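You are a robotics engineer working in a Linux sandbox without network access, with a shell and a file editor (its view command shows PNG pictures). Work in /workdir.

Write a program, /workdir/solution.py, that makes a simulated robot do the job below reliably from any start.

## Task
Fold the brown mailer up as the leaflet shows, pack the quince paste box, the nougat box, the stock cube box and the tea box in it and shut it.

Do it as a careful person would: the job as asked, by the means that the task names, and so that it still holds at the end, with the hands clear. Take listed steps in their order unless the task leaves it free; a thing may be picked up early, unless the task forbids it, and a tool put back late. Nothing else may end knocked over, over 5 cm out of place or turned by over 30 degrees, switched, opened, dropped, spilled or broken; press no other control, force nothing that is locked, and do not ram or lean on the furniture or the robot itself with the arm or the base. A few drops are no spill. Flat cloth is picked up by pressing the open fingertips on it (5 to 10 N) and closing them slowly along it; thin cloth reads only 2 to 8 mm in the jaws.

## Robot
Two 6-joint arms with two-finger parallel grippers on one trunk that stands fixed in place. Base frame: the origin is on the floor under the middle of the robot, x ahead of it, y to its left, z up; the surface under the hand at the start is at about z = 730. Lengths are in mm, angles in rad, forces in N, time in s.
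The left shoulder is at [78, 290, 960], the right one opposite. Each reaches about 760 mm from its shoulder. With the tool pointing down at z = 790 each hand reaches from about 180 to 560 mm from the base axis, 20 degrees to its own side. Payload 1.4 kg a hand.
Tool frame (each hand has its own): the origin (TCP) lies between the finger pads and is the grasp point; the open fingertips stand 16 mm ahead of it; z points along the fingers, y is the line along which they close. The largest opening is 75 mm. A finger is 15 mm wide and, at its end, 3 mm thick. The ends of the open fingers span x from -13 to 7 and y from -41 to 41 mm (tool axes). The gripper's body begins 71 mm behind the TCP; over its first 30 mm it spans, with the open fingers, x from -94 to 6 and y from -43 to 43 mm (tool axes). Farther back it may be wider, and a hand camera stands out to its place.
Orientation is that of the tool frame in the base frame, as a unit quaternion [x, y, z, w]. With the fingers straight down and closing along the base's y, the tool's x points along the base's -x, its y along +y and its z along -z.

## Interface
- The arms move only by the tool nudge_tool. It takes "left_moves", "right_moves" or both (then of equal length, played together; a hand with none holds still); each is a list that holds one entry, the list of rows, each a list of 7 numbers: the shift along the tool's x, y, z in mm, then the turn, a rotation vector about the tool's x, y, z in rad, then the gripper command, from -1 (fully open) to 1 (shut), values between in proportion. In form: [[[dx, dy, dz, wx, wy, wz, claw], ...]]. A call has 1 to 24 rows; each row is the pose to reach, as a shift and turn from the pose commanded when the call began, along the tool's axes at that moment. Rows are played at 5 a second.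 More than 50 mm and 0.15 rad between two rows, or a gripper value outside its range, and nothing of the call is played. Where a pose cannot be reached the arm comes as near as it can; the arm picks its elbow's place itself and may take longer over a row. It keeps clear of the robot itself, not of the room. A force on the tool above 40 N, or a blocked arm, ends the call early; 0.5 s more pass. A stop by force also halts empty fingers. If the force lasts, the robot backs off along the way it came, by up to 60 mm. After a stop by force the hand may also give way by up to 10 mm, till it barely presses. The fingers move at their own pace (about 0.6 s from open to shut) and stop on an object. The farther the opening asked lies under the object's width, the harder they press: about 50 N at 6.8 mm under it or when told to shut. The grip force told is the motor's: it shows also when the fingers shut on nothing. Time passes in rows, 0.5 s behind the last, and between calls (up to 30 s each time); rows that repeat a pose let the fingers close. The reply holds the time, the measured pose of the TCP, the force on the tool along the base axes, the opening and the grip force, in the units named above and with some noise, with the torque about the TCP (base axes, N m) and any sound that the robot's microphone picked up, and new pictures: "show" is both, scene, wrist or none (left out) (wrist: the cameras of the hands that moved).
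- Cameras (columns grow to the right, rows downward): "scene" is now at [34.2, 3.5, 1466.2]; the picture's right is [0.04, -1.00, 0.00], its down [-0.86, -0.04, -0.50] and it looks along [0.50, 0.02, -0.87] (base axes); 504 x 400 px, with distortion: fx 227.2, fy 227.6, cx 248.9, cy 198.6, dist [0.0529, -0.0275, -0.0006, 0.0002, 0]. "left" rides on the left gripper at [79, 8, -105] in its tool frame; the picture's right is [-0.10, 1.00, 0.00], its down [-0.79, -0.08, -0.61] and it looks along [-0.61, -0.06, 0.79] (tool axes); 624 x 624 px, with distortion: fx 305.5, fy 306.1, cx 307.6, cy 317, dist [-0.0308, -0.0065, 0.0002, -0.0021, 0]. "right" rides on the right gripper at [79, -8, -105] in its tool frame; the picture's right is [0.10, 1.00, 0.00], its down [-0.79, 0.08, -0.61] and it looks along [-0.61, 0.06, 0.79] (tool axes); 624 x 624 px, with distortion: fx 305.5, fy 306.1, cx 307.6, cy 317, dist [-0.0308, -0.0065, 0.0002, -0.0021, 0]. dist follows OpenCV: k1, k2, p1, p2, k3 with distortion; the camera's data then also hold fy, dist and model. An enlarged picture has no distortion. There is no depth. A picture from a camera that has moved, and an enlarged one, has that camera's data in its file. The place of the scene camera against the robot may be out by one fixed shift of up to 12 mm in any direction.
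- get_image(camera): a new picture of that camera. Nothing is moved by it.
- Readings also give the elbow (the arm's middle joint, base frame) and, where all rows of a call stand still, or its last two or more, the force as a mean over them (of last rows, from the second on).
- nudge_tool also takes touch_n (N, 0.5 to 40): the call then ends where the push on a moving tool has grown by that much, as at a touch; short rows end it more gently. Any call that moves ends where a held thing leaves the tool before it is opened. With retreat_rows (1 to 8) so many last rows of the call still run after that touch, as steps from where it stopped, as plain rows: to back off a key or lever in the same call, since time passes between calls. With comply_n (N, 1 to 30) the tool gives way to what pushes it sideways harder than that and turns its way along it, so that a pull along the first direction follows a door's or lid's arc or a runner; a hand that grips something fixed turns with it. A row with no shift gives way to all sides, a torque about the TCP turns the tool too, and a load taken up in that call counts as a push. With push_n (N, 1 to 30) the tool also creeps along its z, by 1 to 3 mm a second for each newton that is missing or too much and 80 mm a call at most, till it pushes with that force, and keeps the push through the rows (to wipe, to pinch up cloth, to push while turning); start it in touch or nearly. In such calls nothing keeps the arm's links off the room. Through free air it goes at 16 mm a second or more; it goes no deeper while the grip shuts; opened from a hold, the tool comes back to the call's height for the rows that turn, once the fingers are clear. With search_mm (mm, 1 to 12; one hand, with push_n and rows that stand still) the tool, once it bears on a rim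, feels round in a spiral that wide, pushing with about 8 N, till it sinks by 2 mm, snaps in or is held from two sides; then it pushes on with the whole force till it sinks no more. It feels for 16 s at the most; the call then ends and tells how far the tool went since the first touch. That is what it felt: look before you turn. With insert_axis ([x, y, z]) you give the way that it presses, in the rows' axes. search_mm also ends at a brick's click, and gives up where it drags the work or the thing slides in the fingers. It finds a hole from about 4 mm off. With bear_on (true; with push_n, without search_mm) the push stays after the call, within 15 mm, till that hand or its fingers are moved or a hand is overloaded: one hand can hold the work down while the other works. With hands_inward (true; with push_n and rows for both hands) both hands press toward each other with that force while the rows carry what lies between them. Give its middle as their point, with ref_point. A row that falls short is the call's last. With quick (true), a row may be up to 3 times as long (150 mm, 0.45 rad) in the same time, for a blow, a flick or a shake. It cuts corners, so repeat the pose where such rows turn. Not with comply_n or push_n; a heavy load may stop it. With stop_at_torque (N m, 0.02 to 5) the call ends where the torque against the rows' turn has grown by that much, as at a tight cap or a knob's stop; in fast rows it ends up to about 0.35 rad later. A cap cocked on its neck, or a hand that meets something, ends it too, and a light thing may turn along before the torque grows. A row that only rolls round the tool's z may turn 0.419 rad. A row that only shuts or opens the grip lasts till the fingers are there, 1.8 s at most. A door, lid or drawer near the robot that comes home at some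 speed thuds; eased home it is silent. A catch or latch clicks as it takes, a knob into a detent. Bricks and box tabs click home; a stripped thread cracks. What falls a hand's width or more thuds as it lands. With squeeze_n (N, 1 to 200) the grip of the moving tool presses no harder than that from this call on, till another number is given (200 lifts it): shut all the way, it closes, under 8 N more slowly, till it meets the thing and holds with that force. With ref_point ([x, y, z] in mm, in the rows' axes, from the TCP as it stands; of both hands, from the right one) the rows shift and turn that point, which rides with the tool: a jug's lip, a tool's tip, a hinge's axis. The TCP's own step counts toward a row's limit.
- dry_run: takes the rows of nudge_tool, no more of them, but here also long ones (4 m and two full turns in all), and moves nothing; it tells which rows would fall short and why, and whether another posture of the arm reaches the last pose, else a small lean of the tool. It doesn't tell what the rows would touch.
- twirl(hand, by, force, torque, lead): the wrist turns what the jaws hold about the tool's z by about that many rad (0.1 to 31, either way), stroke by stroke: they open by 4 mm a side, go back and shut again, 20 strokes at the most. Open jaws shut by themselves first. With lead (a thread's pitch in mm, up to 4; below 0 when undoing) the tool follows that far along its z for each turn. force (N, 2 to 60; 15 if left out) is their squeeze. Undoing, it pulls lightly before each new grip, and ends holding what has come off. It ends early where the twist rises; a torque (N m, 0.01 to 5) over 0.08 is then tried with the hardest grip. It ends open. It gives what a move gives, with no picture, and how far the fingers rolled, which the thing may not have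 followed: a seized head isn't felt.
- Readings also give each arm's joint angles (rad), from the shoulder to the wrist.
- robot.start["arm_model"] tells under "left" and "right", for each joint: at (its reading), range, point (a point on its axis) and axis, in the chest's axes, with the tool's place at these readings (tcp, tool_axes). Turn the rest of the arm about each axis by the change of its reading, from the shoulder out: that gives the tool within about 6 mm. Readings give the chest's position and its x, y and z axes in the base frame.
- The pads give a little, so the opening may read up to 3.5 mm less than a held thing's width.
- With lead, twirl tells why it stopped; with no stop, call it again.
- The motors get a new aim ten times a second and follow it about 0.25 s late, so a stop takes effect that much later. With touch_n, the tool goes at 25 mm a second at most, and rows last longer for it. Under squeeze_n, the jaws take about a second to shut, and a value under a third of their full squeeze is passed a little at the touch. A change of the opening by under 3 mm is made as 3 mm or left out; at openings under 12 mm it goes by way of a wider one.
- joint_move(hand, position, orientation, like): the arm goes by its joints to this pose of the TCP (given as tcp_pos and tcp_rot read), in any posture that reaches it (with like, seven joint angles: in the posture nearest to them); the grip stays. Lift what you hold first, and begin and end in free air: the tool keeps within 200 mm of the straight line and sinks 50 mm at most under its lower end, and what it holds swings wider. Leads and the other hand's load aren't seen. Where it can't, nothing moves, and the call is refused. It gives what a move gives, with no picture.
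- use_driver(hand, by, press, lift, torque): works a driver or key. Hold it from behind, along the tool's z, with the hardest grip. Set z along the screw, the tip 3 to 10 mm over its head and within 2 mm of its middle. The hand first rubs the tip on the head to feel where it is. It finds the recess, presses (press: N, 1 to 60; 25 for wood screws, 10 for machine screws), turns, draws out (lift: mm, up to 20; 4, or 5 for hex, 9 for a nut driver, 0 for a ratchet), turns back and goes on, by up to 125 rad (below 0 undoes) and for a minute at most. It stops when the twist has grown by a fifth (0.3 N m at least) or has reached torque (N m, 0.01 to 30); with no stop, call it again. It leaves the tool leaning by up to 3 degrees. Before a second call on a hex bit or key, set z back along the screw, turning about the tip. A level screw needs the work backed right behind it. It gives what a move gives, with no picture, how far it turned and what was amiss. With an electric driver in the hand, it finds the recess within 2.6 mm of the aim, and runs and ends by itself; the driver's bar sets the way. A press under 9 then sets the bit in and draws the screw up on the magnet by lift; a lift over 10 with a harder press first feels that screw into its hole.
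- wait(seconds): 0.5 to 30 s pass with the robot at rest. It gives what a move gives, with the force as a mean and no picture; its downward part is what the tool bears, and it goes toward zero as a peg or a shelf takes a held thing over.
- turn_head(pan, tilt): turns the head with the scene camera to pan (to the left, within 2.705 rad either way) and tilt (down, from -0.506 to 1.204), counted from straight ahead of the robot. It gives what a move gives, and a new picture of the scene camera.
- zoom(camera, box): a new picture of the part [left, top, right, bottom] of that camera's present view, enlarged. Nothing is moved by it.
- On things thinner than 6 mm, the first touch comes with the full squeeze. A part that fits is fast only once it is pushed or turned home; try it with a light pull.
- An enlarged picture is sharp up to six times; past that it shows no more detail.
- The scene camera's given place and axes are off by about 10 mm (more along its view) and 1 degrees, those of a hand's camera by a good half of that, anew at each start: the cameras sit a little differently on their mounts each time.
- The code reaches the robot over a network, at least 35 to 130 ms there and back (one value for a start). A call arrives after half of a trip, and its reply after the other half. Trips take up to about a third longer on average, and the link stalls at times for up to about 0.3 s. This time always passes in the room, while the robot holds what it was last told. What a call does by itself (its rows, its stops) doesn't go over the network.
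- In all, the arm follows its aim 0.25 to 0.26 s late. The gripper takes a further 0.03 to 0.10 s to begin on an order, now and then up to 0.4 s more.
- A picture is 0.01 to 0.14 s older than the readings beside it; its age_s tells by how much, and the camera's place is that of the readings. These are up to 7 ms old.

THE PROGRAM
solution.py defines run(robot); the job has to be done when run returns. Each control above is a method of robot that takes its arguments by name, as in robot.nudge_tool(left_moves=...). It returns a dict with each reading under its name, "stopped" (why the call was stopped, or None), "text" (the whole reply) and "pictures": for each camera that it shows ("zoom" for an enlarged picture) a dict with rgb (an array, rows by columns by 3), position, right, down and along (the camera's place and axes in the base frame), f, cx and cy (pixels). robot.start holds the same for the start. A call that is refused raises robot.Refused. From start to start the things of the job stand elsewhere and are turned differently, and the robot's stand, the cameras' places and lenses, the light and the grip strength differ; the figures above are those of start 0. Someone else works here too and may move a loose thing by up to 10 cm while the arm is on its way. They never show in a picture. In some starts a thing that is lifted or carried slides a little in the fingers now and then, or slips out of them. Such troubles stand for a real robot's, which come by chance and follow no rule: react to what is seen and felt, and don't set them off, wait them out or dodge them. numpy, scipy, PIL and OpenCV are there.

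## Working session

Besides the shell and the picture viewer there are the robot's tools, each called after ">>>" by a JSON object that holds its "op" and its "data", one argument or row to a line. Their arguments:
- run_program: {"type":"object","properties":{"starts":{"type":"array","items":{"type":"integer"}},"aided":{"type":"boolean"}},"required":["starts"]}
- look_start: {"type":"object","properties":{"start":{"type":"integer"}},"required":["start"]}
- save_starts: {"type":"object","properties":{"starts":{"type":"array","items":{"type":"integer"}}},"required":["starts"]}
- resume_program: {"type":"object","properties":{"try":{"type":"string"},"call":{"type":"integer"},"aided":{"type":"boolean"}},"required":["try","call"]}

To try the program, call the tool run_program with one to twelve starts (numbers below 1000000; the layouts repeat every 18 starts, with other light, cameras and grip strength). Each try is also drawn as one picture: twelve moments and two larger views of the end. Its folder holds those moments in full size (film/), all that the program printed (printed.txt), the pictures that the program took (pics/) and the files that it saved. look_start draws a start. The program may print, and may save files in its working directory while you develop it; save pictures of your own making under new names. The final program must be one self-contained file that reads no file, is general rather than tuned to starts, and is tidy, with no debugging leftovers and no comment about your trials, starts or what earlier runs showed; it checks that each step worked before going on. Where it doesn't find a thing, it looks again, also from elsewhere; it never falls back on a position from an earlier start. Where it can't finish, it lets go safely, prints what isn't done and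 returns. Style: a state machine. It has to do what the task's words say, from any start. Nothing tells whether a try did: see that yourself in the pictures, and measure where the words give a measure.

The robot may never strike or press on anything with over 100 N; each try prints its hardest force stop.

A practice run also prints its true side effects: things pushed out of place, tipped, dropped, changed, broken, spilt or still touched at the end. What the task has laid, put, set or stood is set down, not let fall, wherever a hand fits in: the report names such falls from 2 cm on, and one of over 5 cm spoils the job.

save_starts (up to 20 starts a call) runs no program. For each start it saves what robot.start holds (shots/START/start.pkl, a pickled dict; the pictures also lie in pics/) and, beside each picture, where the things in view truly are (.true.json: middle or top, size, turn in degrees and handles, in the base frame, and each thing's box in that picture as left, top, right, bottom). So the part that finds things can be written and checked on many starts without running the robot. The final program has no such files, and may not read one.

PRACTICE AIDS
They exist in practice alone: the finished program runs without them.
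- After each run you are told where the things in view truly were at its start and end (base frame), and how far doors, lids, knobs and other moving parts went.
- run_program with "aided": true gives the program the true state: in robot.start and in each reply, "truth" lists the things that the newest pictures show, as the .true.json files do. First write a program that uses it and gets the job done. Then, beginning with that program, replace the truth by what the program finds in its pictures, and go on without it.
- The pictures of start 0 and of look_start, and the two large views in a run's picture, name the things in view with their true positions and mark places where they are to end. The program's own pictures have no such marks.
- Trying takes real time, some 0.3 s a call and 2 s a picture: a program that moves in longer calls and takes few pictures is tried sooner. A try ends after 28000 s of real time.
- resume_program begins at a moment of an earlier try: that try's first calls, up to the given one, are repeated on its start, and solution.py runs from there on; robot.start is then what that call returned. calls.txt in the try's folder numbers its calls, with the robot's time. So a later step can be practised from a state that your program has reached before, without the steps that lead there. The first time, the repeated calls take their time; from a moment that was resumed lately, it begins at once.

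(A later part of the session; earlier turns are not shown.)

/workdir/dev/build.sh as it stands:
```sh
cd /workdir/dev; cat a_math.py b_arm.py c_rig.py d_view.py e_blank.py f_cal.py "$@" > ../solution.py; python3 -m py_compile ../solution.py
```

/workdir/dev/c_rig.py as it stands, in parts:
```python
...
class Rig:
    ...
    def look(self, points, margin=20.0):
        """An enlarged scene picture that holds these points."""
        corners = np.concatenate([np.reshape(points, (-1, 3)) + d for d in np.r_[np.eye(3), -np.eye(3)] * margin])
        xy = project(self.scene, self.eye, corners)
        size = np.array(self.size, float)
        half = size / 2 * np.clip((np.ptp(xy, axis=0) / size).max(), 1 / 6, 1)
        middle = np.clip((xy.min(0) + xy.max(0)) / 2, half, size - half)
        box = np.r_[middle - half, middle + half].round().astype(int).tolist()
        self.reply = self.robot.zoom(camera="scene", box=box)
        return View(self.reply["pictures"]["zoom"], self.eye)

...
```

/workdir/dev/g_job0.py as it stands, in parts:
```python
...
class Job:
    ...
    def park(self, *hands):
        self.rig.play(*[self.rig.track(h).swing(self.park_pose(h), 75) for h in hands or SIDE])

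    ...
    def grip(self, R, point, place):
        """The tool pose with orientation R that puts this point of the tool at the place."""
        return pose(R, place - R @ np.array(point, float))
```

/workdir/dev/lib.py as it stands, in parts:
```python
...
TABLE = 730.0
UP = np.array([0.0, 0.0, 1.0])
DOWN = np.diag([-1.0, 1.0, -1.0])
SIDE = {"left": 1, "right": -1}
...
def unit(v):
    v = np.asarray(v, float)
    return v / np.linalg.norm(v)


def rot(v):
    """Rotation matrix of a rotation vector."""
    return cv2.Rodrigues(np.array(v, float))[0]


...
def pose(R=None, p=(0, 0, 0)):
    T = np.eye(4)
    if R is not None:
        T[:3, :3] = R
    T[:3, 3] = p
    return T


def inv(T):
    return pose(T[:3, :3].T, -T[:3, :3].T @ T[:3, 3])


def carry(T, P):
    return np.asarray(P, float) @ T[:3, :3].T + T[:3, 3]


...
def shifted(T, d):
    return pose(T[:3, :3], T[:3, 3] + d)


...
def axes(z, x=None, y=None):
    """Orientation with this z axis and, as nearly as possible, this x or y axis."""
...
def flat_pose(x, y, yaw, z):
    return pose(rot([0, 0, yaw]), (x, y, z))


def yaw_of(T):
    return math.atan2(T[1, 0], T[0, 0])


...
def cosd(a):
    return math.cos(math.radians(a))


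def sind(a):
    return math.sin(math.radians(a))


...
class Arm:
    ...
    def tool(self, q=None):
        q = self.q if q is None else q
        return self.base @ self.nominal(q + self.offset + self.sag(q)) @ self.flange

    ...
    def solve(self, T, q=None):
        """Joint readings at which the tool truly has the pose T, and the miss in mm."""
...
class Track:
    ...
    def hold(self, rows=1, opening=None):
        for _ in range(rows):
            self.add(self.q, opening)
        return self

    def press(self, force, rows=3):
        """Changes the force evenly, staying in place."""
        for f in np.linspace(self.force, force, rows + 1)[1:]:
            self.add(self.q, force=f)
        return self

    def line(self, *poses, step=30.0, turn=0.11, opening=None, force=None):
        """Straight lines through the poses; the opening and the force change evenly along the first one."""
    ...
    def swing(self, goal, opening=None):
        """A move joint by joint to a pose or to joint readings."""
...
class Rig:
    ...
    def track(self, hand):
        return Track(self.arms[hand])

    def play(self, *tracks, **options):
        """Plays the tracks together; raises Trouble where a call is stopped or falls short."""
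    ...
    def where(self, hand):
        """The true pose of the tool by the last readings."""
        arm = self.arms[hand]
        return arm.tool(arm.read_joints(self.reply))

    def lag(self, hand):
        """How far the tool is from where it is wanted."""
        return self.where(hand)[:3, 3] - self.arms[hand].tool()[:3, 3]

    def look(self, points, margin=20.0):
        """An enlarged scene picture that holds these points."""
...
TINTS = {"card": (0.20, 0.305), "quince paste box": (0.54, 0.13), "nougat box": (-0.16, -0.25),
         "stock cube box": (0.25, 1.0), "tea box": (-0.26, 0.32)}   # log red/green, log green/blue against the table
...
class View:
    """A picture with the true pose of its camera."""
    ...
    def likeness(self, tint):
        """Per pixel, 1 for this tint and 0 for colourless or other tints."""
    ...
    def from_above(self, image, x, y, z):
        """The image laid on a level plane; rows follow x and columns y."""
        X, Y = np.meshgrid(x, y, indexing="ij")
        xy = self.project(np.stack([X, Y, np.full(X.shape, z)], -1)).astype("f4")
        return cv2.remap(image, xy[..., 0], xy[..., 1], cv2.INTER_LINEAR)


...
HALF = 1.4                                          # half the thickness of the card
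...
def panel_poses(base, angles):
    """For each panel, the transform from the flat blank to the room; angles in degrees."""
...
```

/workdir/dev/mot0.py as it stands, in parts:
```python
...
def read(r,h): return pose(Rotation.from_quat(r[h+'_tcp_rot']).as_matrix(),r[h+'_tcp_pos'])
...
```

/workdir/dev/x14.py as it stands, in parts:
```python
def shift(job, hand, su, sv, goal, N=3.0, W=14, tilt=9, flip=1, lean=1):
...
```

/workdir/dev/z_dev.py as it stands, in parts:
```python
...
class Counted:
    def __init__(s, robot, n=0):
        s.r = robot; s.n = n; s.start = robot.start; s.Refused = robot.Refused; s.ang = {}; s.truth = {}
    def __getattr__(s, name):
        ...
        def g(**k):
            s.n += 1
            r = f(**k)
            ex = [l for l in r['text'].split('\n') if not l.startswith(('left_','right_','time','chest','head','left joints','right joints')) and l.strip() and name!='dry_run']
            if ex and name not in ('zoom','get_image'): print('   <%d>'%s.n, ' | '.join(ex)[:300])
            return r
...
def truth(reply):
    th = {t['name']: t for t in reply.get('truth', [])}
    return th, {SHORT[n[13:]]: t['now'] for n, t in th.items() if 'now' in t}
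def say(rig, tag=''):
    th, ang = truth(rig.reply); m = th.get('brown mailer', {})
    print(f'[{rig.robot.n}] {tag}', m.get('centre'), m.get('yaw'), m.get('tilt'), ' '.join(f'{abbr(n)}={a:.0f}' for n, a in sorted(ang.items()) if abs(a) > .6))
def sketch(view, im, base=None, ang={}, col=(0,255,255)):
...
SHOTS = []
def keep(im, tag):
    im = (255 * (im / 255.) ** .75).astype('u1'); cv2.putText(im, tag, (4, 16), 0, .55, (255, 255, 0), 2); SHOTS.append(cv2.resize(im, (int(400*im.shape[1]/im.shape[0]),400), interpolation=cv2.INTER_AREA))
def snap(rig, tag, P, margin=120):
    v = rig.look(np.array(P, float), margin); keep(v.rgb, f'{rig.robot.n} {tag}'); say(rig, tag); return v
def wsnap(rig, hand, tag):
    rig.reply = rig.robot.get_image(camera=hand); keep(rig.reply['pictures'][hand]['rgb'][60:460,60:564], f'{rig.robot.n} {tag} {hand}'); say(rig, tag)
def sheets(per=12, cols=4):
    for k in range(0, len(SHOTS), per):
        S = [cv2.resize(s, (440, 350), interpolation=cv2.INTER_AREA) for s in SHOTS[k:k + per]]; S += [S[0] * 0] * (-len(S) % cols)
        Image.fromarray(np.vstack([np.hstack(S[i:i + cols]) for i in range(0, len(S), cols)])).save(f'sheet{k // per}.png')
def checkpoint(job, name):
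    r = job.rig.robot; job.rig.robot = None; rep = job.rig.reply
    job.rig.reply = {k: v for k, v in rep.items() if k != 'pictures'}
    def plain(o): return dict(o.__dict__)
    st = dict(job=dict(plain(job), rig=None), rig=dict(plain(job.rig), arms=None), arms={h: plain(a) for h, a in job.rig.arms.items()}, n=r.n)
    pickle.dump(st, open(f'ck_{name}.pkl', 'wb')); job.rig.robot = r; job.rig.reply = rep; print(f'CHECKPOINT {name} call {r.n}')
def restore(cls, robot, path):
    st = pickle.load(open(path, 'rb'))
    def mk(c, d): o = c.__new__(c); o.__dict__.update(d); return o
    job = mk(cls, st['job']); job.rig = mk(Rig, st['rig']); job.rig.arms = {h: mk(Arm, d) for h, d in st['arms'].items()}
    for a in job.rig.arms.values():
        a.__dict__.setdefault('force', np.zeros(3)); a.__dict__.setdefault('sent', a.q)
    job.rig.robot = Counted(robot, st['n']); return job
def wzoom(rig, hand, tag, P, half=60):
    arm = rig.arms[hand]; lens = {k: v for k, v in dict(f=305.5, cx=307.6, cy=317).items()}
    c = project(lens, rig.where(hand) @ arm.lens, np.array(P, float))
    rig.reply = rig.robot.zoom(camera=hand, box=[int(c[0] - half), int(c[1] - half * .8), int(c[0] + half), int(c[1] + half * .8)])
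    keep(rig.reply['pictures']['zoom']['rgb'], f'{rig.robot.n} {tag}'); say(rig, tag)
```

```bash
cd /workdir/dev; cat > f_boxes.py <<'EOF'


# ---------------------------------------------------------------- the small boxes

BOXES = {"quince paste box": (80, 52, 19), "tea box": (72, 54, 19), "nougat box": (110, 36, 18), "stock cube box": (74, 50, 18)}


def spot_box(view, name):
    """Roughly where a box of that colour lies, or None."""
    x, y = np.arange(100, 900, 4.0), np.arange(-700, 700, 4.0)
    share = cv2.blur(view.from_above(view.likeness(TINTS[name]), x, y, TABLE + 12), (9, 9))
    _, best, _, (j, i) = cv2.minMaxLoc(share)
    return np.array([x[i], y[j], TABLE]) if best > 0.3 else None


def fit_box(view, name, near):
    """The pose of the middle of the box that lies flat on the level of this point, close to it, or None."""
    length, width, height = BOXES[name]
    x, y, top = near[0] + np.arange(-110, 110.0), near[1] + np.arange(-110, 110.0), near[2] + height
    mask = (view.from_above(view.likeness(TINTS[name]), x, y, top) > 0.5).astype("u1")
    mask = cv2.morphologyEx(cv2.morphologyEx(mask, cv2.MORPH_OPEN, np.ones((3, 3))), cv2.MORPH_CLOSE, np.ones((11, 11)))
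    outlines = cv2.findContours(mask, cv2.RETR_EXTERNAL, cv2.CHAIN_APPROX_SIMPLE)[0]
    if not outlines:
        return None
    hull = cv2.convexHull(max(outlines, key=cv2.contourArea))[:, 0, ::-1] + np.array([x[0], y[0]])
    eye = view.camera[:3, 3]
    flank = (eye[:2] - hull.mean(0)) * height / (eye[2] - near[2])       # where the foot shows, from the top
    best = (np.inf,)
    for yaw in np.radians(np.arange(0, 180, 0.5)):
        R = rot([0, 0, yaw])[:2, :2]
        local, lean = hull @ R, flank @ R
        low, high = local.min(0) - lean.clip(None, 0), local.max(0) - lean.clip(0)
        best = min(best, (np.abs(high - low + 1 - (length, width)).sum() + np.prod(high - low) / 50, yaw, *R @ (low + high) / 2, *high - low + 1))
    _, yaw, cx, cy, *size = best
    if np.abs(np.subtract(size, (length, width))).max() > 7:
        return None
    return flat_pose(cx, cy, yaw, near[2] + height / 2)
EOF
sed -i 's/f_cal.py "/f_cal.py f_boxes.py "/' build.sh
cat > x16.py <<'EOF'
def grasps(arm, box, places):
    for tilt in (0, 10, -10, 20, -20, 30, -30, 40, -40, 50, -50):
        for flip in (0, np.pi):
            G = pose(rot([0, math.radians(tilt), 0]) @ rot([0, 0, flip]) @ DOWN, (0, 0, 0))
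            G[:3, 3] = (0, 0, -5 + 6 * abs(sind(tilt))) - G[:3, 2] * 16 + G[:3, 2] * np.array([1,1,0]) * 6
            for P in places:
                q, miss = arm.solve(box @ G)
                if miss < 1 and all(arm.solve(shifted(B @ G, UP * h))[1] < 1 for B, h in ((box, 45), (P, 0), (P, 45))):
                    yield G, P
def run(robot):
    job = restore(Job, robot, '/workdir/runs/008_start11/ck_cal.pkl'); rig = job.rig
    try:
        view = rig.look([(150, -650, TABLE), (150, 650, TABLE), (800, -650, TABLE), (800, 650, TABLE)]); keep(view.rgb, 'all')
        for name, hand, x in (('nougat box', 'right', 330), ('tea box', 'right', 470), ('stock cube box', 'left', 330), ('quince paste box', 'left', 470)):
            near = spot_box(view, name); v = rig.look(near, 75); keep(v.rgb, name)
            box = fit_box(v, name, near); print(name, box[:3, 3], math.degrees(yaw_of(box)))
            G, P = next(grasps(rig.arms[hand], box, [flat_pose(x, SIDE[hand] * 430, a, box[2, 3]) for a in (0, np.pi)]))
            A, B = box @ G, P @ G
            rig.play(rig.track(hand).swing(shifted(A, UP * 45), 75).line(A, step=12).hold(1).hold(4, BOXES[name][1] - 8))
            print(rig.reply[hand + '_gripper_width'], rig.reply[hand + '_finger_force'])
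            rig.play(rig.track(hand).line(shifted(A, UP * 35), step=15).swing(shifted(B, UP * 35)).line(B, step=10).hold(2).hold(3, 75).line(shifted(B, UP * 45)))
            job.park(hand)
        P = lambda x, y, psi: flat_pose(x, y, math.radians(psi - 90), TABLE + HALF)
        shift(job, 'left', -1, 1, P(390, 80, -95))
        checkpoint(job, 'side')
    finally:
        sheets()
EOF
sed -n '1,19p' x14.py > y_shift.py; sh build.sh g_job0.py z_dev.py y_shift.py x16.py
```

```text
(no output)
```

>>> {"op": "resume_program", "data": {
  "try": "008_start11",
  "call": 18,
  "aided": true
}}

```text
start 11: the program ran to its end; ended at 130 s after 25 calls; force stops 0; side effects: none; picture: runs/025_start11/film.png
truly, at the start (base frame, mm): brown mailer middle [392.0, 9.0, 731.0], turned -80.0 degrees; quince paste box middle [584.0, 423.0, 739.0], turned 153.0 degrees; brown mailer inside top [396.0, 10.0, 733.0], turned -80.0 degrees; nougat box middle [426.0, -305.0, 739.0], turned -129.0 degrees; stock cube box middle [591.0, 259.0, 739.0], turned -99.0 degrees; tea box middle [580.0, -180.0, 739.0], turned -139.0 degrees; brown mailer left inner wall middle [360.0, 197.0, 731.0], turned to 0.0 degrees (shut 90.0, open 0.0); brown mailer left wall top middle [365.0, 166.0, 731.0], turned to 0.0 degrees (shut 90.0, open 0.0); brown mailer left outer wall middle [370.0, 135.0, 731.0], turned to -0.0 degrees (shut 90.0, open 0.0); brown mailer left front ear middle [289.0, 113.0, 731.0], turned to -0.0 degrees (shut 90.0, open 0.0); brown mailer left back ear middle [454.0, 142.0, 731.0], turned to 0.0 degrees (shut 90.0, open 0.0); brown mailer right front ear middle [330.0, -123.0, 731.0], turned to -0.0 degrees (shut 90.0, open 0.0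); brown mailer front wall middle [309.0, -5.0, 731.0], turned to 0.0 degrees (shut 90.0, open 0.0); brown mailer right outer wall middle [414.0, -116.0, 731.0], turned to -0.0 degrees (shut 90.0, open 0.0); brown mailer left lid wing middle [541.0, 145.0, 731.0], turned to 0.0 degrees (shut 90.0, open 0.0); brown mailer right wall top middle [419.0, -147.0, 731.0], turned to 0.0 degrees (shut 90.0, open 0.0)
truly, at the end (base frame, mm): brown mailer middle [381.0, 75.0, 732.0], turned -176.0 degrees; quince paste box middle [462.0, 429.0, 739.0], turned -180.0 degrees; brown mailer inside top [381.0, 71.0, 733.0], turned -176.0 degrees; nougat box middle [328.0, -437.0, 739.0], turned 180.0 degrees; stock cube box middle [323.0, 429.0, 739.0], turned 180.0 degrees; tea box middle [472.0, -438.0, 739.0], turned -180.0 degrees; brown mailer right front ear middle [255.0, 150.0, 732.0], turned to 0.0 degrees (shut 90.0, open 0.0); brown mailer front wall middle [375.0, 160.0, 732.0], turned to -0.0 degrees (shut 90.0, open 0.0); brown mailer tuck flap middle [398.0, -172.0, 732.0], turned to -0.0 degrees (shut 90.0, open 0.0); brown mailer left front ear middle [494.0, 167.0, 732.0], turned to 0.0 degrees (shut 90.0, open 0.0); brown mailer right lid wing middle [285.0, -102.0, 732.0], turned to 0.1 degrees (shut 90.0, open 0.0)
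truly, parts that move: brown mailer left inner wall turns from 90 (shut) to 0 (open) degrees: 0 at the start, 0 to 0 on the way, -0 at the end; brown mailer left wall top turns from 90 (shut) to 0 (open) degrees: 0 at the start, 0 to 0 on the way, -0 at the end; brown mailer left outer wall turns from 90 (shut) to 0 (open) degrees: -0 at the start, -0 to -0 on the way, -0 at the end; brown mailer left front ear turns from 90 (shut) to 0 (open) degrees: -0 at the start, -0 to -0 on the way, 0 at the end; brown mailer left back ear turns from 90 (shut) to 0 (open) degrees: 0 at the start, 0 to 0 on the way, 0 at the end; brown mailer right front ear turns from 90 (shut) to 0 (open) degrees: -0 at the start, -0 to -0 on the way, 0 at the end; brown mailer front wall turns from 90 (shut) to 0 (open) degrees: 0 at the start, 0 to 0 on the way, -0 at the end; brown mailer right outer wall turns from 90 (shut) to 0 (open) degrees: -0 at the start, -0 to 0.1 on the way, 0.1 at the end
nougat box [ 427.7 -303.5  739. ] 50.5
35.2 51.8
tea box [ 582.  -180.5  739.5] 40.5
51.0 31.1
stock cube box [595.6 257.8 739. ] 80.5
49.3 51.8
quince paste box [590.5 420.9 739.5] 153.0
51.5 52.8
[43] after [381.0, 75.0, 732.0] -176.0 0 
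goal [390.  80.] 175.00000000000003 got [384.8  76.6] -176.3581209965718 0.8897849462365591
CHECKPOINT side call 43
```

```bash
cd /workdir/dev; cat > x15.py <<'EOF'
def run(robot):
    job = restore(Job, robot, '/workdir/runs/025_start11/ck_side.pkl'); rig = job.rig
    try:
        at, way = job.at, job.way
        R = axes(way(0, cosd(40), -sind(40)), x=way(1, 0, 0))
        pin = lambda w: job.grip(R, (0, 0, 16), at(0, -20, w))
        rig.play(rig.track('left').swing(pin(60), 0).line(pin(12), step=15).hold(2))
        rig.play(rig.track('left').line(pin(4), step=3).press((0,0,-22)).hold(2))
        a, W = 80, 50
        e, out, xdir = ((0, 274.6), np.array([0, 1.]), (1, 0, 0))
        R = axes(way(*(-out * cosd(a)), -sind(a)), x=way(*xdir)); low = -np.sign(R[2, 1])
        tip = lambda d, w: job.grip(R, (0, low * (W / 2), 16), at(*(e + out * d), w + 3 * cosd(a)))
        push = lambda h, up: way(*(-out * h), up)
        def chain(th):
            p = carry(panel_poses(np.eye(4), dict(back=th, lid=.9 * th, tuck=.2 * th))['tuck'], (0, 274.6, 0)); return p[1] - 274.6, p[2]
        def tell(tag, pic):
            T = inv(job.base) @ rig.where('right'); p = carry(T, (0, low * (W / 2), 16)) + [0, 0, HALF]; f = np.array(rig.reply['right_contact_force']) @ job.base[:3,:3]
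            print(tag, 'tip', p, 'lag', rig.lag('right') @ job.base[:3,:3], 'F', f, end=' ')
            snap(rig, f'{tag}', [at(0, 270, 20), at(0, 0, 20)], 60)
            if not pic: SHOTS.pop()
            else: SHOTS.pop(); wzoom(rig, 'right', tag, carry(rig.where('right'), (0, low * (W / 2), 16)), 52)
        def go(tag, *P, step=3, pic=False, F=None, rows=0, hold=2):
            t = rig.track('right').line(*[tip(*p) for p in P], step=step, force=None if rows else F)
            if rows: t.press(F, rows)
            rig.play(t.hold(hold)); tell(tag, pic)
        rig.play(rig.track('right').swing(tip(10, 40), W))
        go('above', (6, 7), step=12)
        go('down', (6, 1), pic=1)
        go('butt', (-9, 1), pic=1)
        H = 7
        go('load', (-3, 1), F=push(H, -1), step=2, pic=1)
        for th in (2, 4, 6, 8, 10, 15, 20):
            d, w = chain(th); c = unit([218 + d, w])
            go(f'up{th}', (d - 3, w), F=push(H * c[0], -H * c[1] + 1), step=10, hold=0, pic=1)
        go('rel', *[chain(t) for t in (20, 10, 5)], (20, 20), F=push(0, 0), step=12, pic=True)
    finally:
        sheets()
EOF
sh build.sh g_job0.py z_dev.py x15.py
```

```text
(no output)
```

>>> {"op": "resume_program", "data": {
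  "try": "025_start11",
  "call": 43,
  "aided": true
}}

```text
start 11: the program crashed; ended at 143 s after 7 calls; force stops 0; side effects: ob box is still touched; picture: runs/026_start11/film.png
truly, at the start (base frame, mm): brown mailer middle [392.0, 9.0, 731.0], turned -80.0 degrees; quince paste box middle [584.0, 423.0, 739.0], turned 153.0 degrees; brown mailer inside top [396.0, 10.0, 733.0], turned -80.0 degrees; nougat box middle [426.0, -305.0, 739.0], turned -129.0 degrees; stock cube box middle [591.0, 259.0, 739.0], turned -99.0 degrees; tea box middle [580.0, -180.0, 739.0], turned -139.0 degrees; brown mailer left inner wall middle [360.0, 197.0, 731.0], turned to 0.0 degrees (shut 90.0, open 0.0); brown mailer left wall top middle [365.0, 166.0, 731.0], turned to 0.0 degrees (shut 90.0, open 0.0); brown mailer left outer wall middle [370.0, 135.0, 731.0], turned to -0.0 degrees (shut 90.0, open 0.0); brown mailer left front ear middle [289.0, 113.0, 731.0], turned to -0.0 degrees (shut 90.0, open 0.0); brown mailer left back ear middle [454.0, 142.0, 731.0], turned to 0.0 degrees (shut 90.0, open 0.0); brown mailer right front ear middle [330.0, -123.0, 731.0], turned to -0.0 degrees (shut 90.0, open 0.0); brown mailer front wall middle [309.0, -5.0, 731.0], turned to 0.0 degrees (shut 90.0, open 0.0); brown mailer right outer wall middle [414.0, -116.0, 731.0], turned to -0.0 degrees (shut 90.0, open 0.0); brown mailer left lid wing middle [541.0, 145.0, 731.0], turned to 0.0 degrees (shut 90.0, open 0.0); brown mailer right wall top middle [419.0, -147.0, 731.0], turned to 0.0 degrees (shut 90.0, open 0.0)
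truly, at the end (base frame, mm): brown mailer middle [381.0, 75.0, 731.0], turned -176.0 degrees; quince paste box middle [462.0, 429.0, 739.0], turned -180.0 degrees; brown mailer inside top [381.0, 71.0, 733.0], turned -176.0 degrees; nougat box middle [328.0, -437.0, 739.0], turned 180.0 degrees; stock cube box middle [323.0, 429.0, 739.0], turned 180.0 degrees; tea box middle [472.0, -438.0, 739.0], turned -180.0 degrees; brown mailer tuck flap middle [398.0, -172.0, 732.0], turned to -0.0 degrees (shut 90.0, open 0.0); brown mailer front wall middle [375.0, 160.0, 731.0], turned to 0.0 degrees (shut 90.0, open 0.0); brown mailer lid middle [393.0, -93.0, 732.0], turned to 0.1 degrees (shut 90.0, open 0.0); brown mailer back wall middle [387.0, -10.0, 731.0], turned to -0.0 degrees (shut 90.0, open 0.0); brown mailer left outer wall middle [507.0, 84.0, 731.0], turned to 0.0 degrees (shut 90.0, open 0.0); brown mailer left front ear middle [494.0, 167.0, 732.0], turned to 0.0 degrees (shut 90.0, open 0.0); brown mailer right outer wall middle [254.0, 66.0, 732.0], turned to 0.1 degrees (shut 90.0, open 0.0); brown mailer right front ear middle [255.0, 150.0, 732.0], turned to 0.0 degrees (shut 90.0, open 0.0); brown mailer left lid wing middle [500.0, -86.0, 732.0], turned to 0.0 degrees (shut 90.0, open 0.0); brown mailer right lid wing middle [285.0, -102.0, 732.0], turned to 0.1 degrees (shut 90.0, open 0.0)
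truly, parts that move: brown mailer left inner wall turns from 90 (shut) to 0 (open) degrees: 0 at the start, 0 to 0 on the way, -0 at the end; brown mailer left wall top turns from 90 (shut) to 0 (open) degrees: 0 at the start, 0 to 0 on the way, -0 at the end; brown mailer left outer wall turns from 90 (shut) to 0 (open) degrees: -0 at the start, -0 to -0 on the way, 0 at the end; brown mailer left front ear turns from 90 (shut) to 0 (open) degrees: -0 at the start, -0 to -0 on the way, 0 at the end; brown mailer left back ear turns from 90 (shut) to 0 (open) degrees: 0 at the start, 0 to 0 on the way, 0 at the end; brown mailer right front ear turns from 90 (shut) to 0 (open) degrees: -0 at the start, -0 to -0 on the way, 0 at the end; brown mailer front wall turns from 90 (shut) to 0 (open) degrees: 0 at the start, 0 to 0 on the way, 0 at the end; brown mailer right outer wall turns from 90 (shut) to 0 (open) degrees: -0 at the start, -0 to 0.1 on the way, 0.1 at the end
above tip [  0.4 280.8   6.7] lag [ 0.3  0.2 -0.8] F [ 0.7 -0.3  1. ] [48] above [381.0, 75.0, 731.0] -176.0 0 
down tip [  0.8 281.1   1.8] lag [0.7 0.5 0.2] F [ 0.4 -0.1  2.4] [50] down [381.0, 75.0, 731.0] -176.0 0 
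Traceback (most recent call last):
  File "solution.py", line 845, in run
    go('down', (6, 1), pic=1)
    ~~^^^^^^^^^^^^^^^^^^^^^^^
  File "solution.py", line 842, in go
    rig.play(t.hold(hold)); tell(tag, pic)
                            ~~~~^^^^^^^^^^
  File "solution.py", line 838, in tell
    else: SHOTS.pop(); wzoom(rig, 'right', tag, carry(rig.where('right'), (0, low * (W / 2), 16)), 52)
                                                      ~~~~~~~~~^^^^^^^^^
  File "solution.py", line 374, in where
    return arm.tool(arm.read_joints(self.reply))
                    ~~~~~~~~~~~~~~~^^^^^^^^^^^^
  File "solution.py", line 236, in read_joints
    q = np.array(reply[self.hand + "_joint angles"])[JOINTS]
                 ~~~~~^^^^^^^^^^^^^^^^^^^^^^^^^^^^^
KeyError: 'right_joint angles'
```

View /workdir/runs/026_start11/sheet0.png

```text
The path /workdir/runs/026_start11/sheet0.png does not exist. Please provide a valid path.
```

```bash
cd /workdir/dev; python3 - <<'EOF'
s=open('c_rig.py').read()
s=s.replace('''        self.reply = self.robot.zoom(camera="scene", box=box)
        return View(self.reply["pictures"]["zoom"], self.eye)''','''        return View(self.robot.zoom(camera="scene", box=box)["pictures"]["zoom"], self.eye)''')
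open('c_rig.py','w').write(s)
s=open('z_dev.py').read()
s=s.replace("            r = f(**k)\n","            r = f(**k)\n            if r.get('truth') and r.get('pictures'): s.last = r\n")
s=s.replace("s.truth = {}","s.truth = {}; s.last = robot.start")
s=s.replace("th, ang = truth(rig.reply);","th, ang = truth(rig.robot.last);")
s=s.replace("rig.reply = rig.robot.get_image(camera=hand); keep(rig.reply[","r = rig.robot.get_image(camera=hand); keep(r[")
s=s.replace("rig.reply = rig.robot.zoom(camera=hand","r = rig.robot.zoom(camera=hand").replace("keep(rig.reply['pictures']['zoom']['rgb'], f'{rig.robot.n} {tag}'); say(rig, tag)","keep(r['pictures']['zoom']['rgb'], f'{rig.robot.n} {tag}')")
s=s.replace("for n, a in sorted(ang.items()) if abs(a) > .6","for n, a in sorted(ang.items()) if abs(a) > 1.2")
open('z_dev.py','w').write(s)
EOF
sh build.sh g_job0.py z_dev.py x15.py
```

```text
(no output)
```

>>> {"op": "resume_program", "data": {
  "try": "025_start11",
  "call": 43,
  "aided": true
}}

```text
start 11: the program ran to its end; ended at 160 s after 38 calls; force stops 0; side effects: ob box is still touched; picture: runs/027_start11/film.png
truly, at the start (base frame, mm): brown mailer middle [392.0, 9.0, 731.0], turned -80.0 degrees; quince paste box middle [584.0, 423.0, 739.0], turned 153.0 degrees; brown mailer inside top [396.0, 10.0, 733.0], turned -80.0 degrees; nougat box middle [426.0, -305.0, 739.0], turned -129.0 degrees; stock cube box middle [591.0, 259.0, 739.0], turned -99.0 degrees; tea box middle [580.0, -180.0, 739.0], turned -139.0 degrees; brown mailer left inner wall middle [360.0, 197.0, 731.0], turned to 0.0 degrees (shut 90.0, open 0.0); brown mailer left wall top middle [365.0, 166.0, 731.0], turned to 0.0 degrees (shut 90.0,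 open 0.0); brown mailer left outer wall middle [370.0, 135.0, 731.0], turned to -0.0 degrees (shut 90.0, open 0.0); brown mailer left front ear middle [289.0, 113.0, 731.0], turned to -0.0 degrees (shut 90.0, open 0.0); brown mailer left back ear middle [454.0, 142.0, 731.0], turned to 0.0 degrees (shut 90.0, open 0.0); brown mailer right front ear middle [330.0, -123.0, 731.0], turned to -0.0 degrees (shut 90.0, open 0.0); brown mailer front wall middle [309.0, -5.0, 731.0], turned to 0.0 degrees (shut 90.0, open 0.0); brown mailer right outer wall middle [414.0, -116.0, 731.0], turned to -0.0 degrees (shut 90.0, open 0.0); brown mailer left lid wing middle [541.0, 145.0, 731.0], turned to 0.0 degrees (shut 90.0, open 0.0); brown mailer right wall top middle [419.0, -147.0, 731.0], turned to 0.0 degrees (shut 90.0, open 0.0)
truly, at the end (base frame, mm): brown mailer middle [380.0, 75.0, 731.0], turned -176.0 degrees; quince paste box middle [462.0, 429.0, 739.0], turned -180.0 degrees; brown mailer inside top [381.0, 71.0, 733.0], turned -176.0 degrees; nougat box middle [328.0, -437.0, 739.0], turned 180.0 degrees; stock cube box middle [323.0, 429.0, 739.0], turned 180.0 degrees; tea box middle [472.0, -438.0, 739.0], turned -180.0 degrees; brown mailer tuck flap middle [398.0, -172.0, 732.0], turned to 0.8 degrees (shut 90.0, open 0.0); brown mailer front wall middle [374.0, 160.0, 732.0], turned to 0.2 degrees (shut 90.0, open 0.0); brown mailer lid middle [393.0, -93.0, 732.0], turned to -1.1 degrees (shut 90.0, open 0.0); brown mailer back wall middle [387.0, -10.0, 732.0], turned to 0.7 degrees (shut 90.0, open 0.0); brown mailer left outer wall middle [507.0, 84.0, 732.0], turned to 0.0 degrees (shut 90.0, open 0.0); brown mailer left front ear middle [494.0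, 167.0, 732.0], turned to 0.0 degrees (shut 90.0, open 0.0); brown mailer right outer wall middle [254.0, 66.0, 732.0], turned to 0.1 degrees (shut 90.0, open 0.0); brown mailer right front ear middle [255.0, 150.0, 732.0], turned to 0.0 degrees (shut 90.0, open 0.0); brown mailer left lid wing middle [500.0, -86.0, 732.0], turned to 0.0 degrees (shut 90.0, open 0.0); brown mailer right lid wing middle [285.0, -101.0, 732.0], turned to 0.1 degrees (shut 90.0, open 0.0)
truly, parts that move: brown mailer left inner wall turns from 90 (shut) to 0 (open) degrees: 0 at the start, 0 to 0 on the way, 0 at the end; brown mailer left wall top turns from 90 (shut) to 0 (open) degrees: 0 at the start, 0 to 0 on the way, -0 at the end; brown mailer left outer wall turns from 90 (shut) to 0 (open) degrees: -0 at the start, -0 to -0 on the way, 0 at the end; brown mailer left front ear turns from 90 (shut) to 0 (open) degrees: -0 at the start, -0 to -0 on the way, 0 at the end; brown mailer left back ear turns from 90 (shut) to 0 (open) degrees: 0 at the start, 0 to 0 on the way, 0 at the end; brown mailer right front ear turns from 90 (shut) to 0 (open) degrees: -0 at the start, -0 to -0 on the way, 0 at the end; brown mailer front wall turns from 90 (shut) to 0 (open) degrees: 0 at the start, 0 to 0.2 on the way, 0.2 at the end; brown mailer right outer wall turns from 90 (shut) to 0 (open) degrees: -0 at the start, -0 to 0.1 on the way, 0.1 at the end
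above tip [  0.3 281.1   6.8] lag [ 0.2  0.5 -0.7] F [-0.5  1.4  0.6] [48] above [381.0, 75.0, 731.0] -176.0 0 
down tip [  0.6 281.    1.8] lag [0.5 0.4 0.2] F [-1.1  0.7  2.9] [50] down [381.0, 75.0, 731.0] -176.0 0 
butt tip [ -0.5 270.6   1.9] lag [-0.7  4.9  0.2] F [2.1 1.8 0.8] [53] butt [381.0, 75.0, 731.0] -176.0 0 
load tip [ -0.7 268.4   2.2] lag [-0.9 -3.2  0.7] F [-0.2  6.1  1.2] [56] load [381.0, 75.0, 731.0] -176.0 0 
up2 tip [ -1.2 268.   13.2] lag [-1.3 -3.1 -0.2] F [-0.5  5.9 -1.3] [59] up2 [381.0, 75.0, 731.0] -176.0 0 back=2 lid=2
up4 tip [ -0.8 267.4  26.3] lag [-0.9 -2.5 -0.1] F [-0.5  4.9 -1.7] [62] up4 [381.0, 75.0, 731.0] -176.0 0 back=3 lid=4
up6 tip [ -0.9 265.3  38.5] lag [-0.9 -2.4 -0.7] F [0.6 5.1 0.5] [65] up6 [381.0, 75.0, 731.0] -176.0 0 back=5 lid=6
up8 tip [ -0.9 262.6  50.2] lag [-0.9 -2.3 -1.7] F [ 0.1  6.6 -1.8] [68] up8 [381.0, 75.0, 731.0] -176.0 0 back=7 lid=8 tuck=2
up10 tip [ -0.8 259.8  61.5] lag [-0.9 -1.4 -2.9] F [-0.5  7.1 -0.1] [71] up10 [381.0, 75.0, 731.0] -176.0 0 back=8 lid=10 tuck=3
up15 tip [ -0.4 248.3  90.8] lag [-0.5 -0.5 -3.6] F [-2.   5.8 -0.8] [74] up15 [380.0, 75.0, 731.0] -176.0 0 back=12 lid=14 tuck=5
up20 tip [ -2.9 208.  116.2] lag [ -2.6 -22.3  -4.2] F [ 0.9  0.3 -1.1] [77] up20 [380.0, 75.0, 731.0] -176.0 0 
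rel tip [  0.4 295.7  19.3] lag [ 0.4  1.  -1.3] F [ 0.2 -0.7  2.1] [80] rel [380.0, 75.0, 731.0] -176.0 0
```

View /workdir/runs/027_start11/sheet0.png

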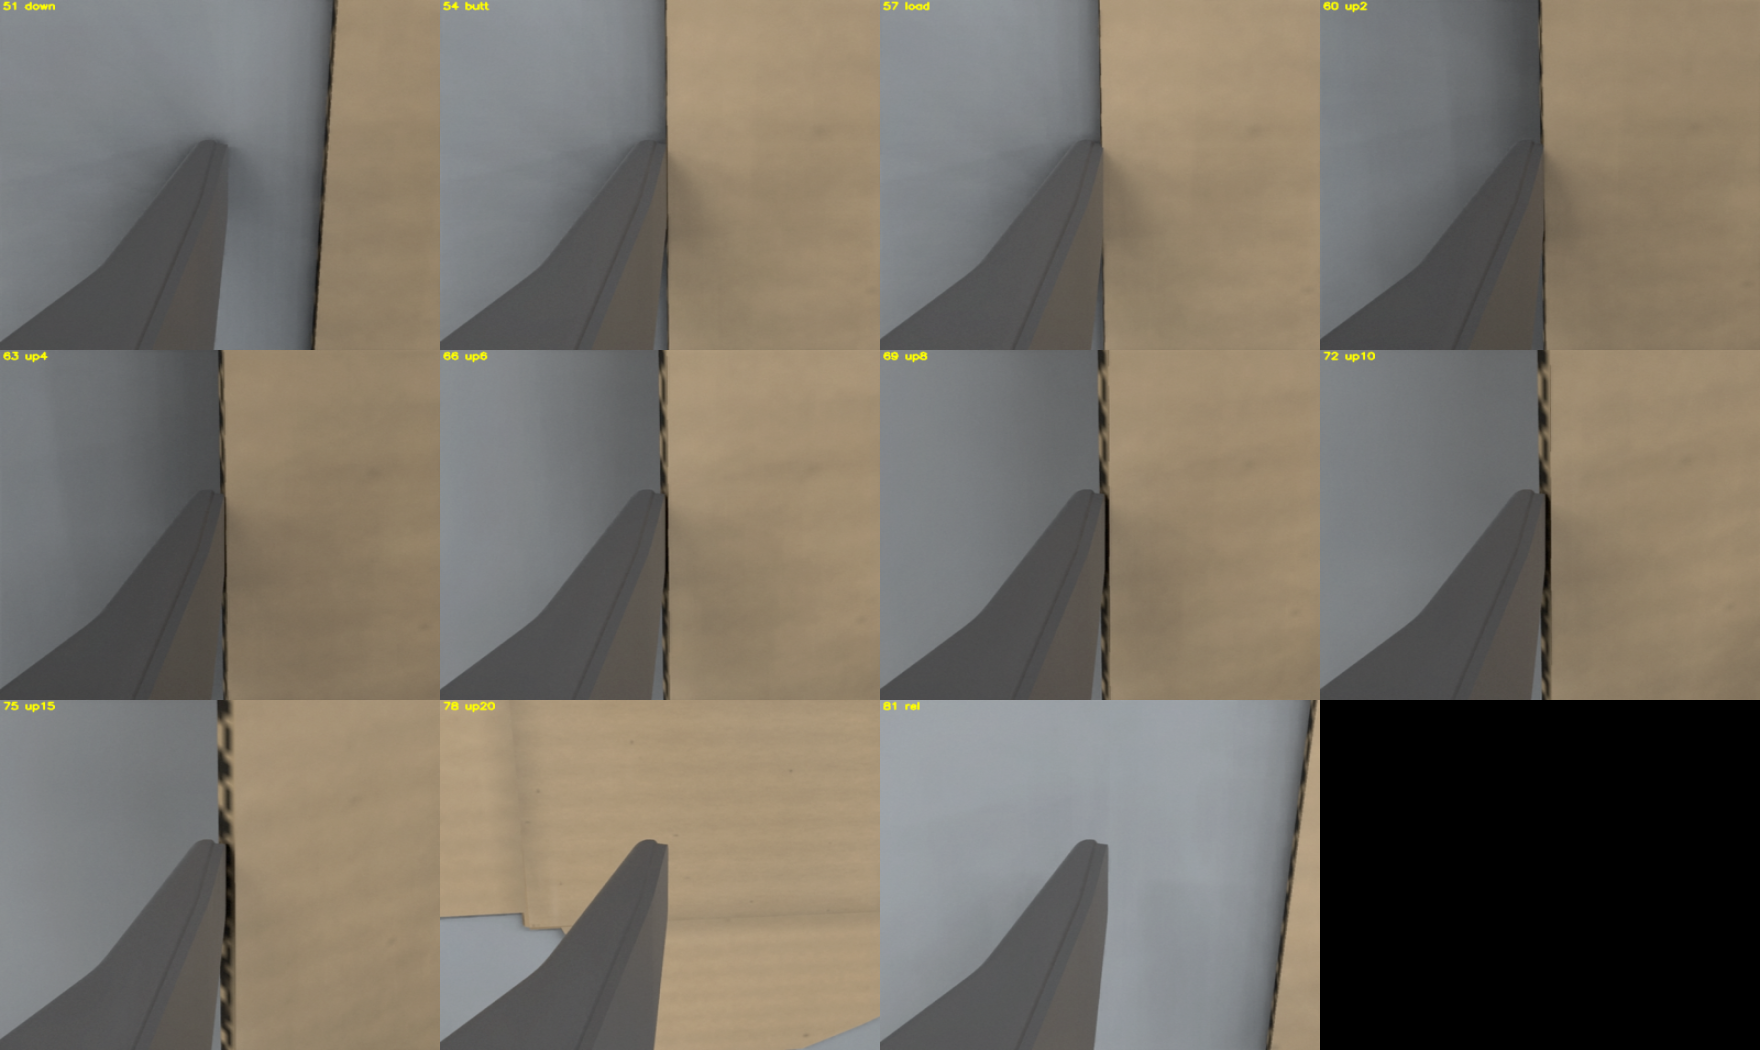

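```bash
cd /workdir/dev; cat > x15.py <<'EOF'
def run(robot):
    job = restore(Job, robot, '/workdir/runs/025_start11/ck_side.pkl'); rig = job.rig
    try:
        at, way = job.at, job.way
        R = axes(way(0, cosd(40), -sind(40)), x=way(1, 0, 0))
        pin = lambda w: job.grip(R, (0, 0, 16), at(0, -20, w))
        rig.play(rig.track('left').swing(pin(60), 0).line(pin(12), step=15).hold(2))
        rig.play(rig.track('left').line(pin(4), step=3).press((0,0,-26)).hold(2))
        a, W = 80, 50
        e, out, xdir = ((0, 274.6), np.array([0, 1.]), (1, 0, 0))
        R = axes(way(*(-out * cosd(a)), -sind(a)), x=way(*xdir)); low = -np.sign(R[2, 1])
        tip = lambda d, w: job.grip(R, (0, low * (W / 2), 16), at(*(e + out * d), w + 3 * cosd(a)))
        push = lambda h, up: way(*(-out * h), up)
        def chain(th):
            p = carry(panel_poses(np.eye(4), dict(back=th, lid=1.15 * th, tuck=.4 * th))['tuck'], (0, 274.6, 0)); return p[1] - 274.6, p[2]
        def tell(tag, pic):
            T = inv(job.base) @ rig.where('right'); p = carry(T, (0, low * (W / 2), 16)) + [0, 0, HALF]; f = np.array(rig.reply['right_contact_force']) @ job.base[:3,:3]
            print(tag, 'tip', p[1:], 'lag', (rig.lag('right') @ job.base[:3,:3])[1:], 'F', f[1:], end=' ')
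            snap(rig, f'{tag}', [at(0, 270, 20), at(0, 0, 20)], 60)
            if not pic: SHOTS.pop()
        def go(tag, *P, step=3, pic=False, F=None, rows=0, hold=2):
            t = rig.track('right').line(*[tip(*p) for p in P], step=step, force=None if rows else F)
            if rows: t.press(F, rows)
            rig.play(t.hold(hold)); tell(tag, pic)
        rig.play(rig.track('right').swing(tip(10, 40), W).line(tip(6, 7), step=12).line(tip(6, 1), step=3).hold(1).line(tip(-9, 1), step=3).hold(1))
        H = 11
        go('load', (-4, 1), F=push(H, -1), step=2)
        for th in (5, 10, 15, 20, 24):
            d, w = chain(th); c = unit([218 + d, w])
            go(f'up{th}', (d - 5, w), F=push(H * c[0], -H * c[1] + 1), step=10, hold=0, pic=th == 24)
        go('rel', *[chain(t) for t in (20, 10, 5)], (20, 20), F=push(0, 0), step=12, pic=True)
        W = 0
        def under(th, r=45, p=None):
            p = np.clip(th - 25, 28, 80) if p is None else p
            return job.grip(axes(way(0, -cosd(p), -sind(p)), x=way(1, 0, 0)), (0, 0, 16), at(0, 56.5 + r * cosd(th) + 4.4 * sind(th), HALF + r * sind(th) - 4.4 * cosd(th)))
        start = lambda v, w: job.grip(axes(way(0, -cosd(28), -sind(28)), x=way(1, 0, 0)), (0, 0, 16), at(0, v, w))
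        rig.play(rig.track('right').line(start(300, 30), opening=0).line(start(290, 6), step=10).hold(2)); tell('pre', 1)
        rig.play(rig.track('right').line(start(250, 6), step=10).hold(2)); tell('250', 1)
        checkpoint(job, 'under')
    finally:
        sheets()
EOF
sh build.sh g_job0.py z_dev.py x15.py
```

```text
(no output)
```

>>> {"op": "resume_program", "data": {
  "try": "025_start11",
  "call": 43,
  "aided": true
}}

```text
start 11: the program ran to its end; ended at 162 s after 22 calls; force stops 0; side effects: ob box is still touched; picture: runs/028_start11/film.png
truly, at the start (base frame, mm): brown mailer middle [392.0, 9.0, 731.0], turned -80.0 degrees; quince paste box middle [584.0, 423.0, 739.0], turned 153.0 degrees; brown mailer inside top [396.0, 10.0, 733.0], turned -80.0 degrees; nougat box middle [426.0, -305.0, 739.0], turned -129.0 degrees; stock cube box middle [591.0, 259.0, 739.0], turned -99.0 degrees; tea box middle [580.0, -180.0, 739.0], turned -139.0 degrees; brown mailer left inner wall middle [360.0, 197.0, 731.0], turned to 0.0 degrees (shut 90.0, open 0.0); brown mailer left wall top middle [365.0, 166.0, 731.0], turned to 0.0 degrees (shut 90.0, open 0.0); brown mailer left outer wall middle [370.0, 135.0, 731.0], turned to -0.0 degrees (shut 90.0, open 0.0); brown mailer left front ear middle [289.0, 113.0, 731.0], turned to -0.0 degrees (shut 90.0, open 0.0); brown mailer left back ear middle [454.0, 142.0, 731.0], turned to 0.0 degrees (shut 90.0, open 0.0); brown mailer right front ear middle [330.0, -123.0, 731.0], turned to -0.0 degrees (shut 90.0, open 0.0); brown mailer front wall middle [309.0, -5.0, 731.0], turned to 0.0 degrees (shut 90.0, open 0.0); brown mailer right outer wall middle [414.0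, -116.0, 731.0], turned to -0.0 degrees (shut 90.0, open 0.0); brown mailer left lid wing middle [541.0, 145.0, 731.0], turned to 0.0 degrees (shut 90.0, open 0.0); brown mailer right wall top middle [419.0, -147.0, 731.0], turned to 0.0 degrees (shut 90.0, open 0.0)
truly, at the end (base frame, mm): brown mailer middle [380.0, 75.0, 731.0], turned -176.0 degrees; quince paste box middle [462.0, 429.0, 739.0], turned -180.0 degrees; brown mailer inside top [381.0, 71.0, 733.0], turned -176.0 degrees; nougat box middle [328.0, -437.0, 739.0], turned 180.0 degrees; stock cube box middle [323.0, 429.0, 739.0], turned 180.0 degrees; tea box middle [472.0, -438.0, 739.0], turned -180.0 degrees; brown mailer tuck flap middle [398.0, -166.0, 772.0], turned to -0.5 degrees (shut 90.0, open 0.0); brown mailer front wall middle [374.0, 160.0, 731.0], turned to 0.0 degrees (shut 90.0, open 0.0); brown mailer lid middle [392.0, -90.0, 748.0], turned to 17.8 degrees (shut 90.0, open 0.0); brown mailer back wall middle [387.0, -10.0, 731.0], turned to -0.0 degrees (shut 90.0, open 0.0); brown mailer left outer wall middle [507.0, 84.0, 731.0], turned to 0.0 degrees (shut 90.0, open 0.0); brown mailer left front ear middle [494.0, 167.0, 732.0], turned to 0.0 degrees (shut 90.0, open 0.0); brown mailer right outer wall middle [254.0, 66.0, 732.0], turned to 0.1 degrees (shut 90.0, open 0.0); brown mailer right front ear middle [255.0, 150.0, 732.0], turned to 0.0 degrees (shut 90.0, open 0.0); brown mailer left lid wing middle [500.0, -83.0, 749.0], turned to 0.0 degrees (shut 90.0, open 0.0); brown mailer right lid wing middle [285.0, -99.0, 749.0], turned to 0.1 degrees (shut 90.0, open 0.0)
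truly, parts that move: brown mailer left inner wall turns from 90 (shut) to 0 (open) degrees: 0 at the start, 0 to 0 on the way, 0 at the end; brown mailer left wall top turns from 90 (shut) to 0 (open) degrees: 0 at the start, 0 to 0 on the way, -0 at the end; brown mailer left outer wall turns from 90 (shut) to 0 (open) degrees: -0 at the start, -0 to -0 on the way, 0 at the end; brown mailer left front ear turns from 90 (shut) to 0 (open) degrees: -0 at the start, -0 to -0 on the way, 0 at the end; brown mailer left back ear turns from 90 (shut) to 0 (open) degrees: 0 at the start, 0 to 0 on the way, 0 at the end; brown mailer right front ear turns from 90 (shut) to 0 (open) degrees: -0 at the start, -0 to -0 on the way, 0 at the end; brown mailer front wall turns from 90 (shut) to 0 (open) degrees: 0 at the start, 0 to 0 on the way, 0 at the end; brown mailer right outer wall turns from 90 (shut) to 0 (open) degrees: -0 at the start, -0 to 0.1 on the way, 0.1 at the end
load tip [266.7   2.4] lag [-3.9  0.8] F [9.3 0.1] [49] load [381.0, 75.0, 731.0] -176.0 0 
up5 tip [264.1  36.1] lag [-2.  -1.1] F [ 8.4 -1.2] [51] up5 [381.0, 75.0, 731.0] -176.0 0 back=4 lid=6 tuck=1
up10 tip [254.2  71.9] lag [-1.9 -0.8] F [9.4 1. ] [53] up10 [381.0, 75.0, 731.0] -176.0 0 back=8 lid=13 tuck=5
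up15 tip [237.3 103.3] lag [-2.5 -2.4] F [7.2 2.5] [55] up15 [381.0, 75.0, 731.0] -176.0 0 back=8 lid=26 tuck=7
up20 tip [210.6 128.9] lag [-7.1 -5.7] F [5.2 3.4] [57] up20 [381.0, 75.0, 731.0] -176.0 0 back=2 lid=47 tuck=7
up24 tip [185.5 145.5] lag [-10.8  -8.8] F [5.9 3.4] [59] up24 [381.0, 75.0, 731.0] -176.0 0 back=2 lid=58 tuck=7
rel tip [294.9  21.1] lag [0.2 0.6] F [0.  2.3] [61] rel [380.0, 75.0, 731.0] -176.0 0 lid=11
pre tip [290.1   5.5] lag [ 0.1 -0.5] F [-0.9  0.9] [63] pre [380.0, 75.0, 731.0] -176.0 0 lid=18
250 tip [251.6   4.1] lag [ 1.6 -1.9] F [ 1.4 -1.3] [65] 250 [380.0, 75.0, 731.0] -176.0 0 lid=18
CHECKPOINT under call 65
```

```bash
cd /workdir/dev; cat >> z_dev.py <<'EOF'
def tell(job, hand, tag, pic=1, P=((0, 200, 20), (0, -100, 20), (0, 60, 200)), point=(0, 0, 16), margin=60):
    rig = job.rig; B = job.base[:3, :3]
    p = carry(inv(job.base) @ rig.where(hand), point) + [0, 0, HALF]
    print(tag, 'tip', p.round(), 'lag', (rig.lag(hand) @ B).round(), 'F', (np.array(rig.reply[hand + '_contact_force']) @ B).round(), end=' ')
    v = rig.look(np.array([job.at(*p) for p in P]), margin); say(rig)
    if pic: keep(v.rgb, f'{rig.robot.n} {tag}')
    return v
EOF
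cat > x17.py <<'EOF'
def run(robot):
    job = restore(Job, robot, '/workdir/runs/028_start11/ck_under.pkl'); rig = job.rig
    try:
        at, way = job.at, job.way
        def under(th, r=45, p=None):
            p = np.clip(th - 30, 28, 75) if p is None else p
            return job.grip(axes(way(0, -cosd(p), -sind(p)), x=way(1, 0, 0)), (0, 0, 16), at(0, 56.5 + r * cosd(th) + 4.4 * sind(th), HALF + r * sind(th) - 4.4 * cosd(th)))
        start = lambda v, w: job.grip(axes(way(0, -cosd(28), -sind(28)), x=way(1, 0, 0)), (0, 0, 16), at(0, v, w))
        for v, w in ((200, 8), (160, 9), (130, 10), (104, 10)):
            rig.play(rig.track('right').line(start(v, w), step=15, force=way(0, -1, 1.5)).hold(1)); tell(job, 'right', f'v{v}')
        for th in (30, 45, 60, 75, 90, 105, 120, 135):
            rig.play(rig.track('right').line(under(th), step=6, force=5 * way(0, -sind(th), cosd(th))).hold(1)); tell(job, 'right', f'th{th}', th in (45, 75, 105, 135))
        checkpoint(job, '135')
        T = rig.arms['left'].tool()
        rig.play(rig.track('left').press((0, 0, 0)).line(shifted(T, way(0, -10, 12)), shifted(T, way(0, -170, 60)))); job.park('left')
        for th in (145, 155, 160):
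            rig.play(rig.track('right').line(under(th), step=6, force=5 * way(0, -sind(th), cosd(th))).hold(1)); tell(job, 'right', f'th{th}', th == 160)
        for th, f in ((145, 3), (130, 2), (110, 1), (90, 0), (70, 0)):
            rig.play(rig.track('right').line(under(th), step=6, force=f * way(0, -sind(th), cosd(th))).hold(1)); tell(job, 'right', f'th{th}', th in (130, 70))
    finally:
        sheets()
EOF
sh build.sh g_job0.py z_dev.py x17.py
```

```text
(no output)
```

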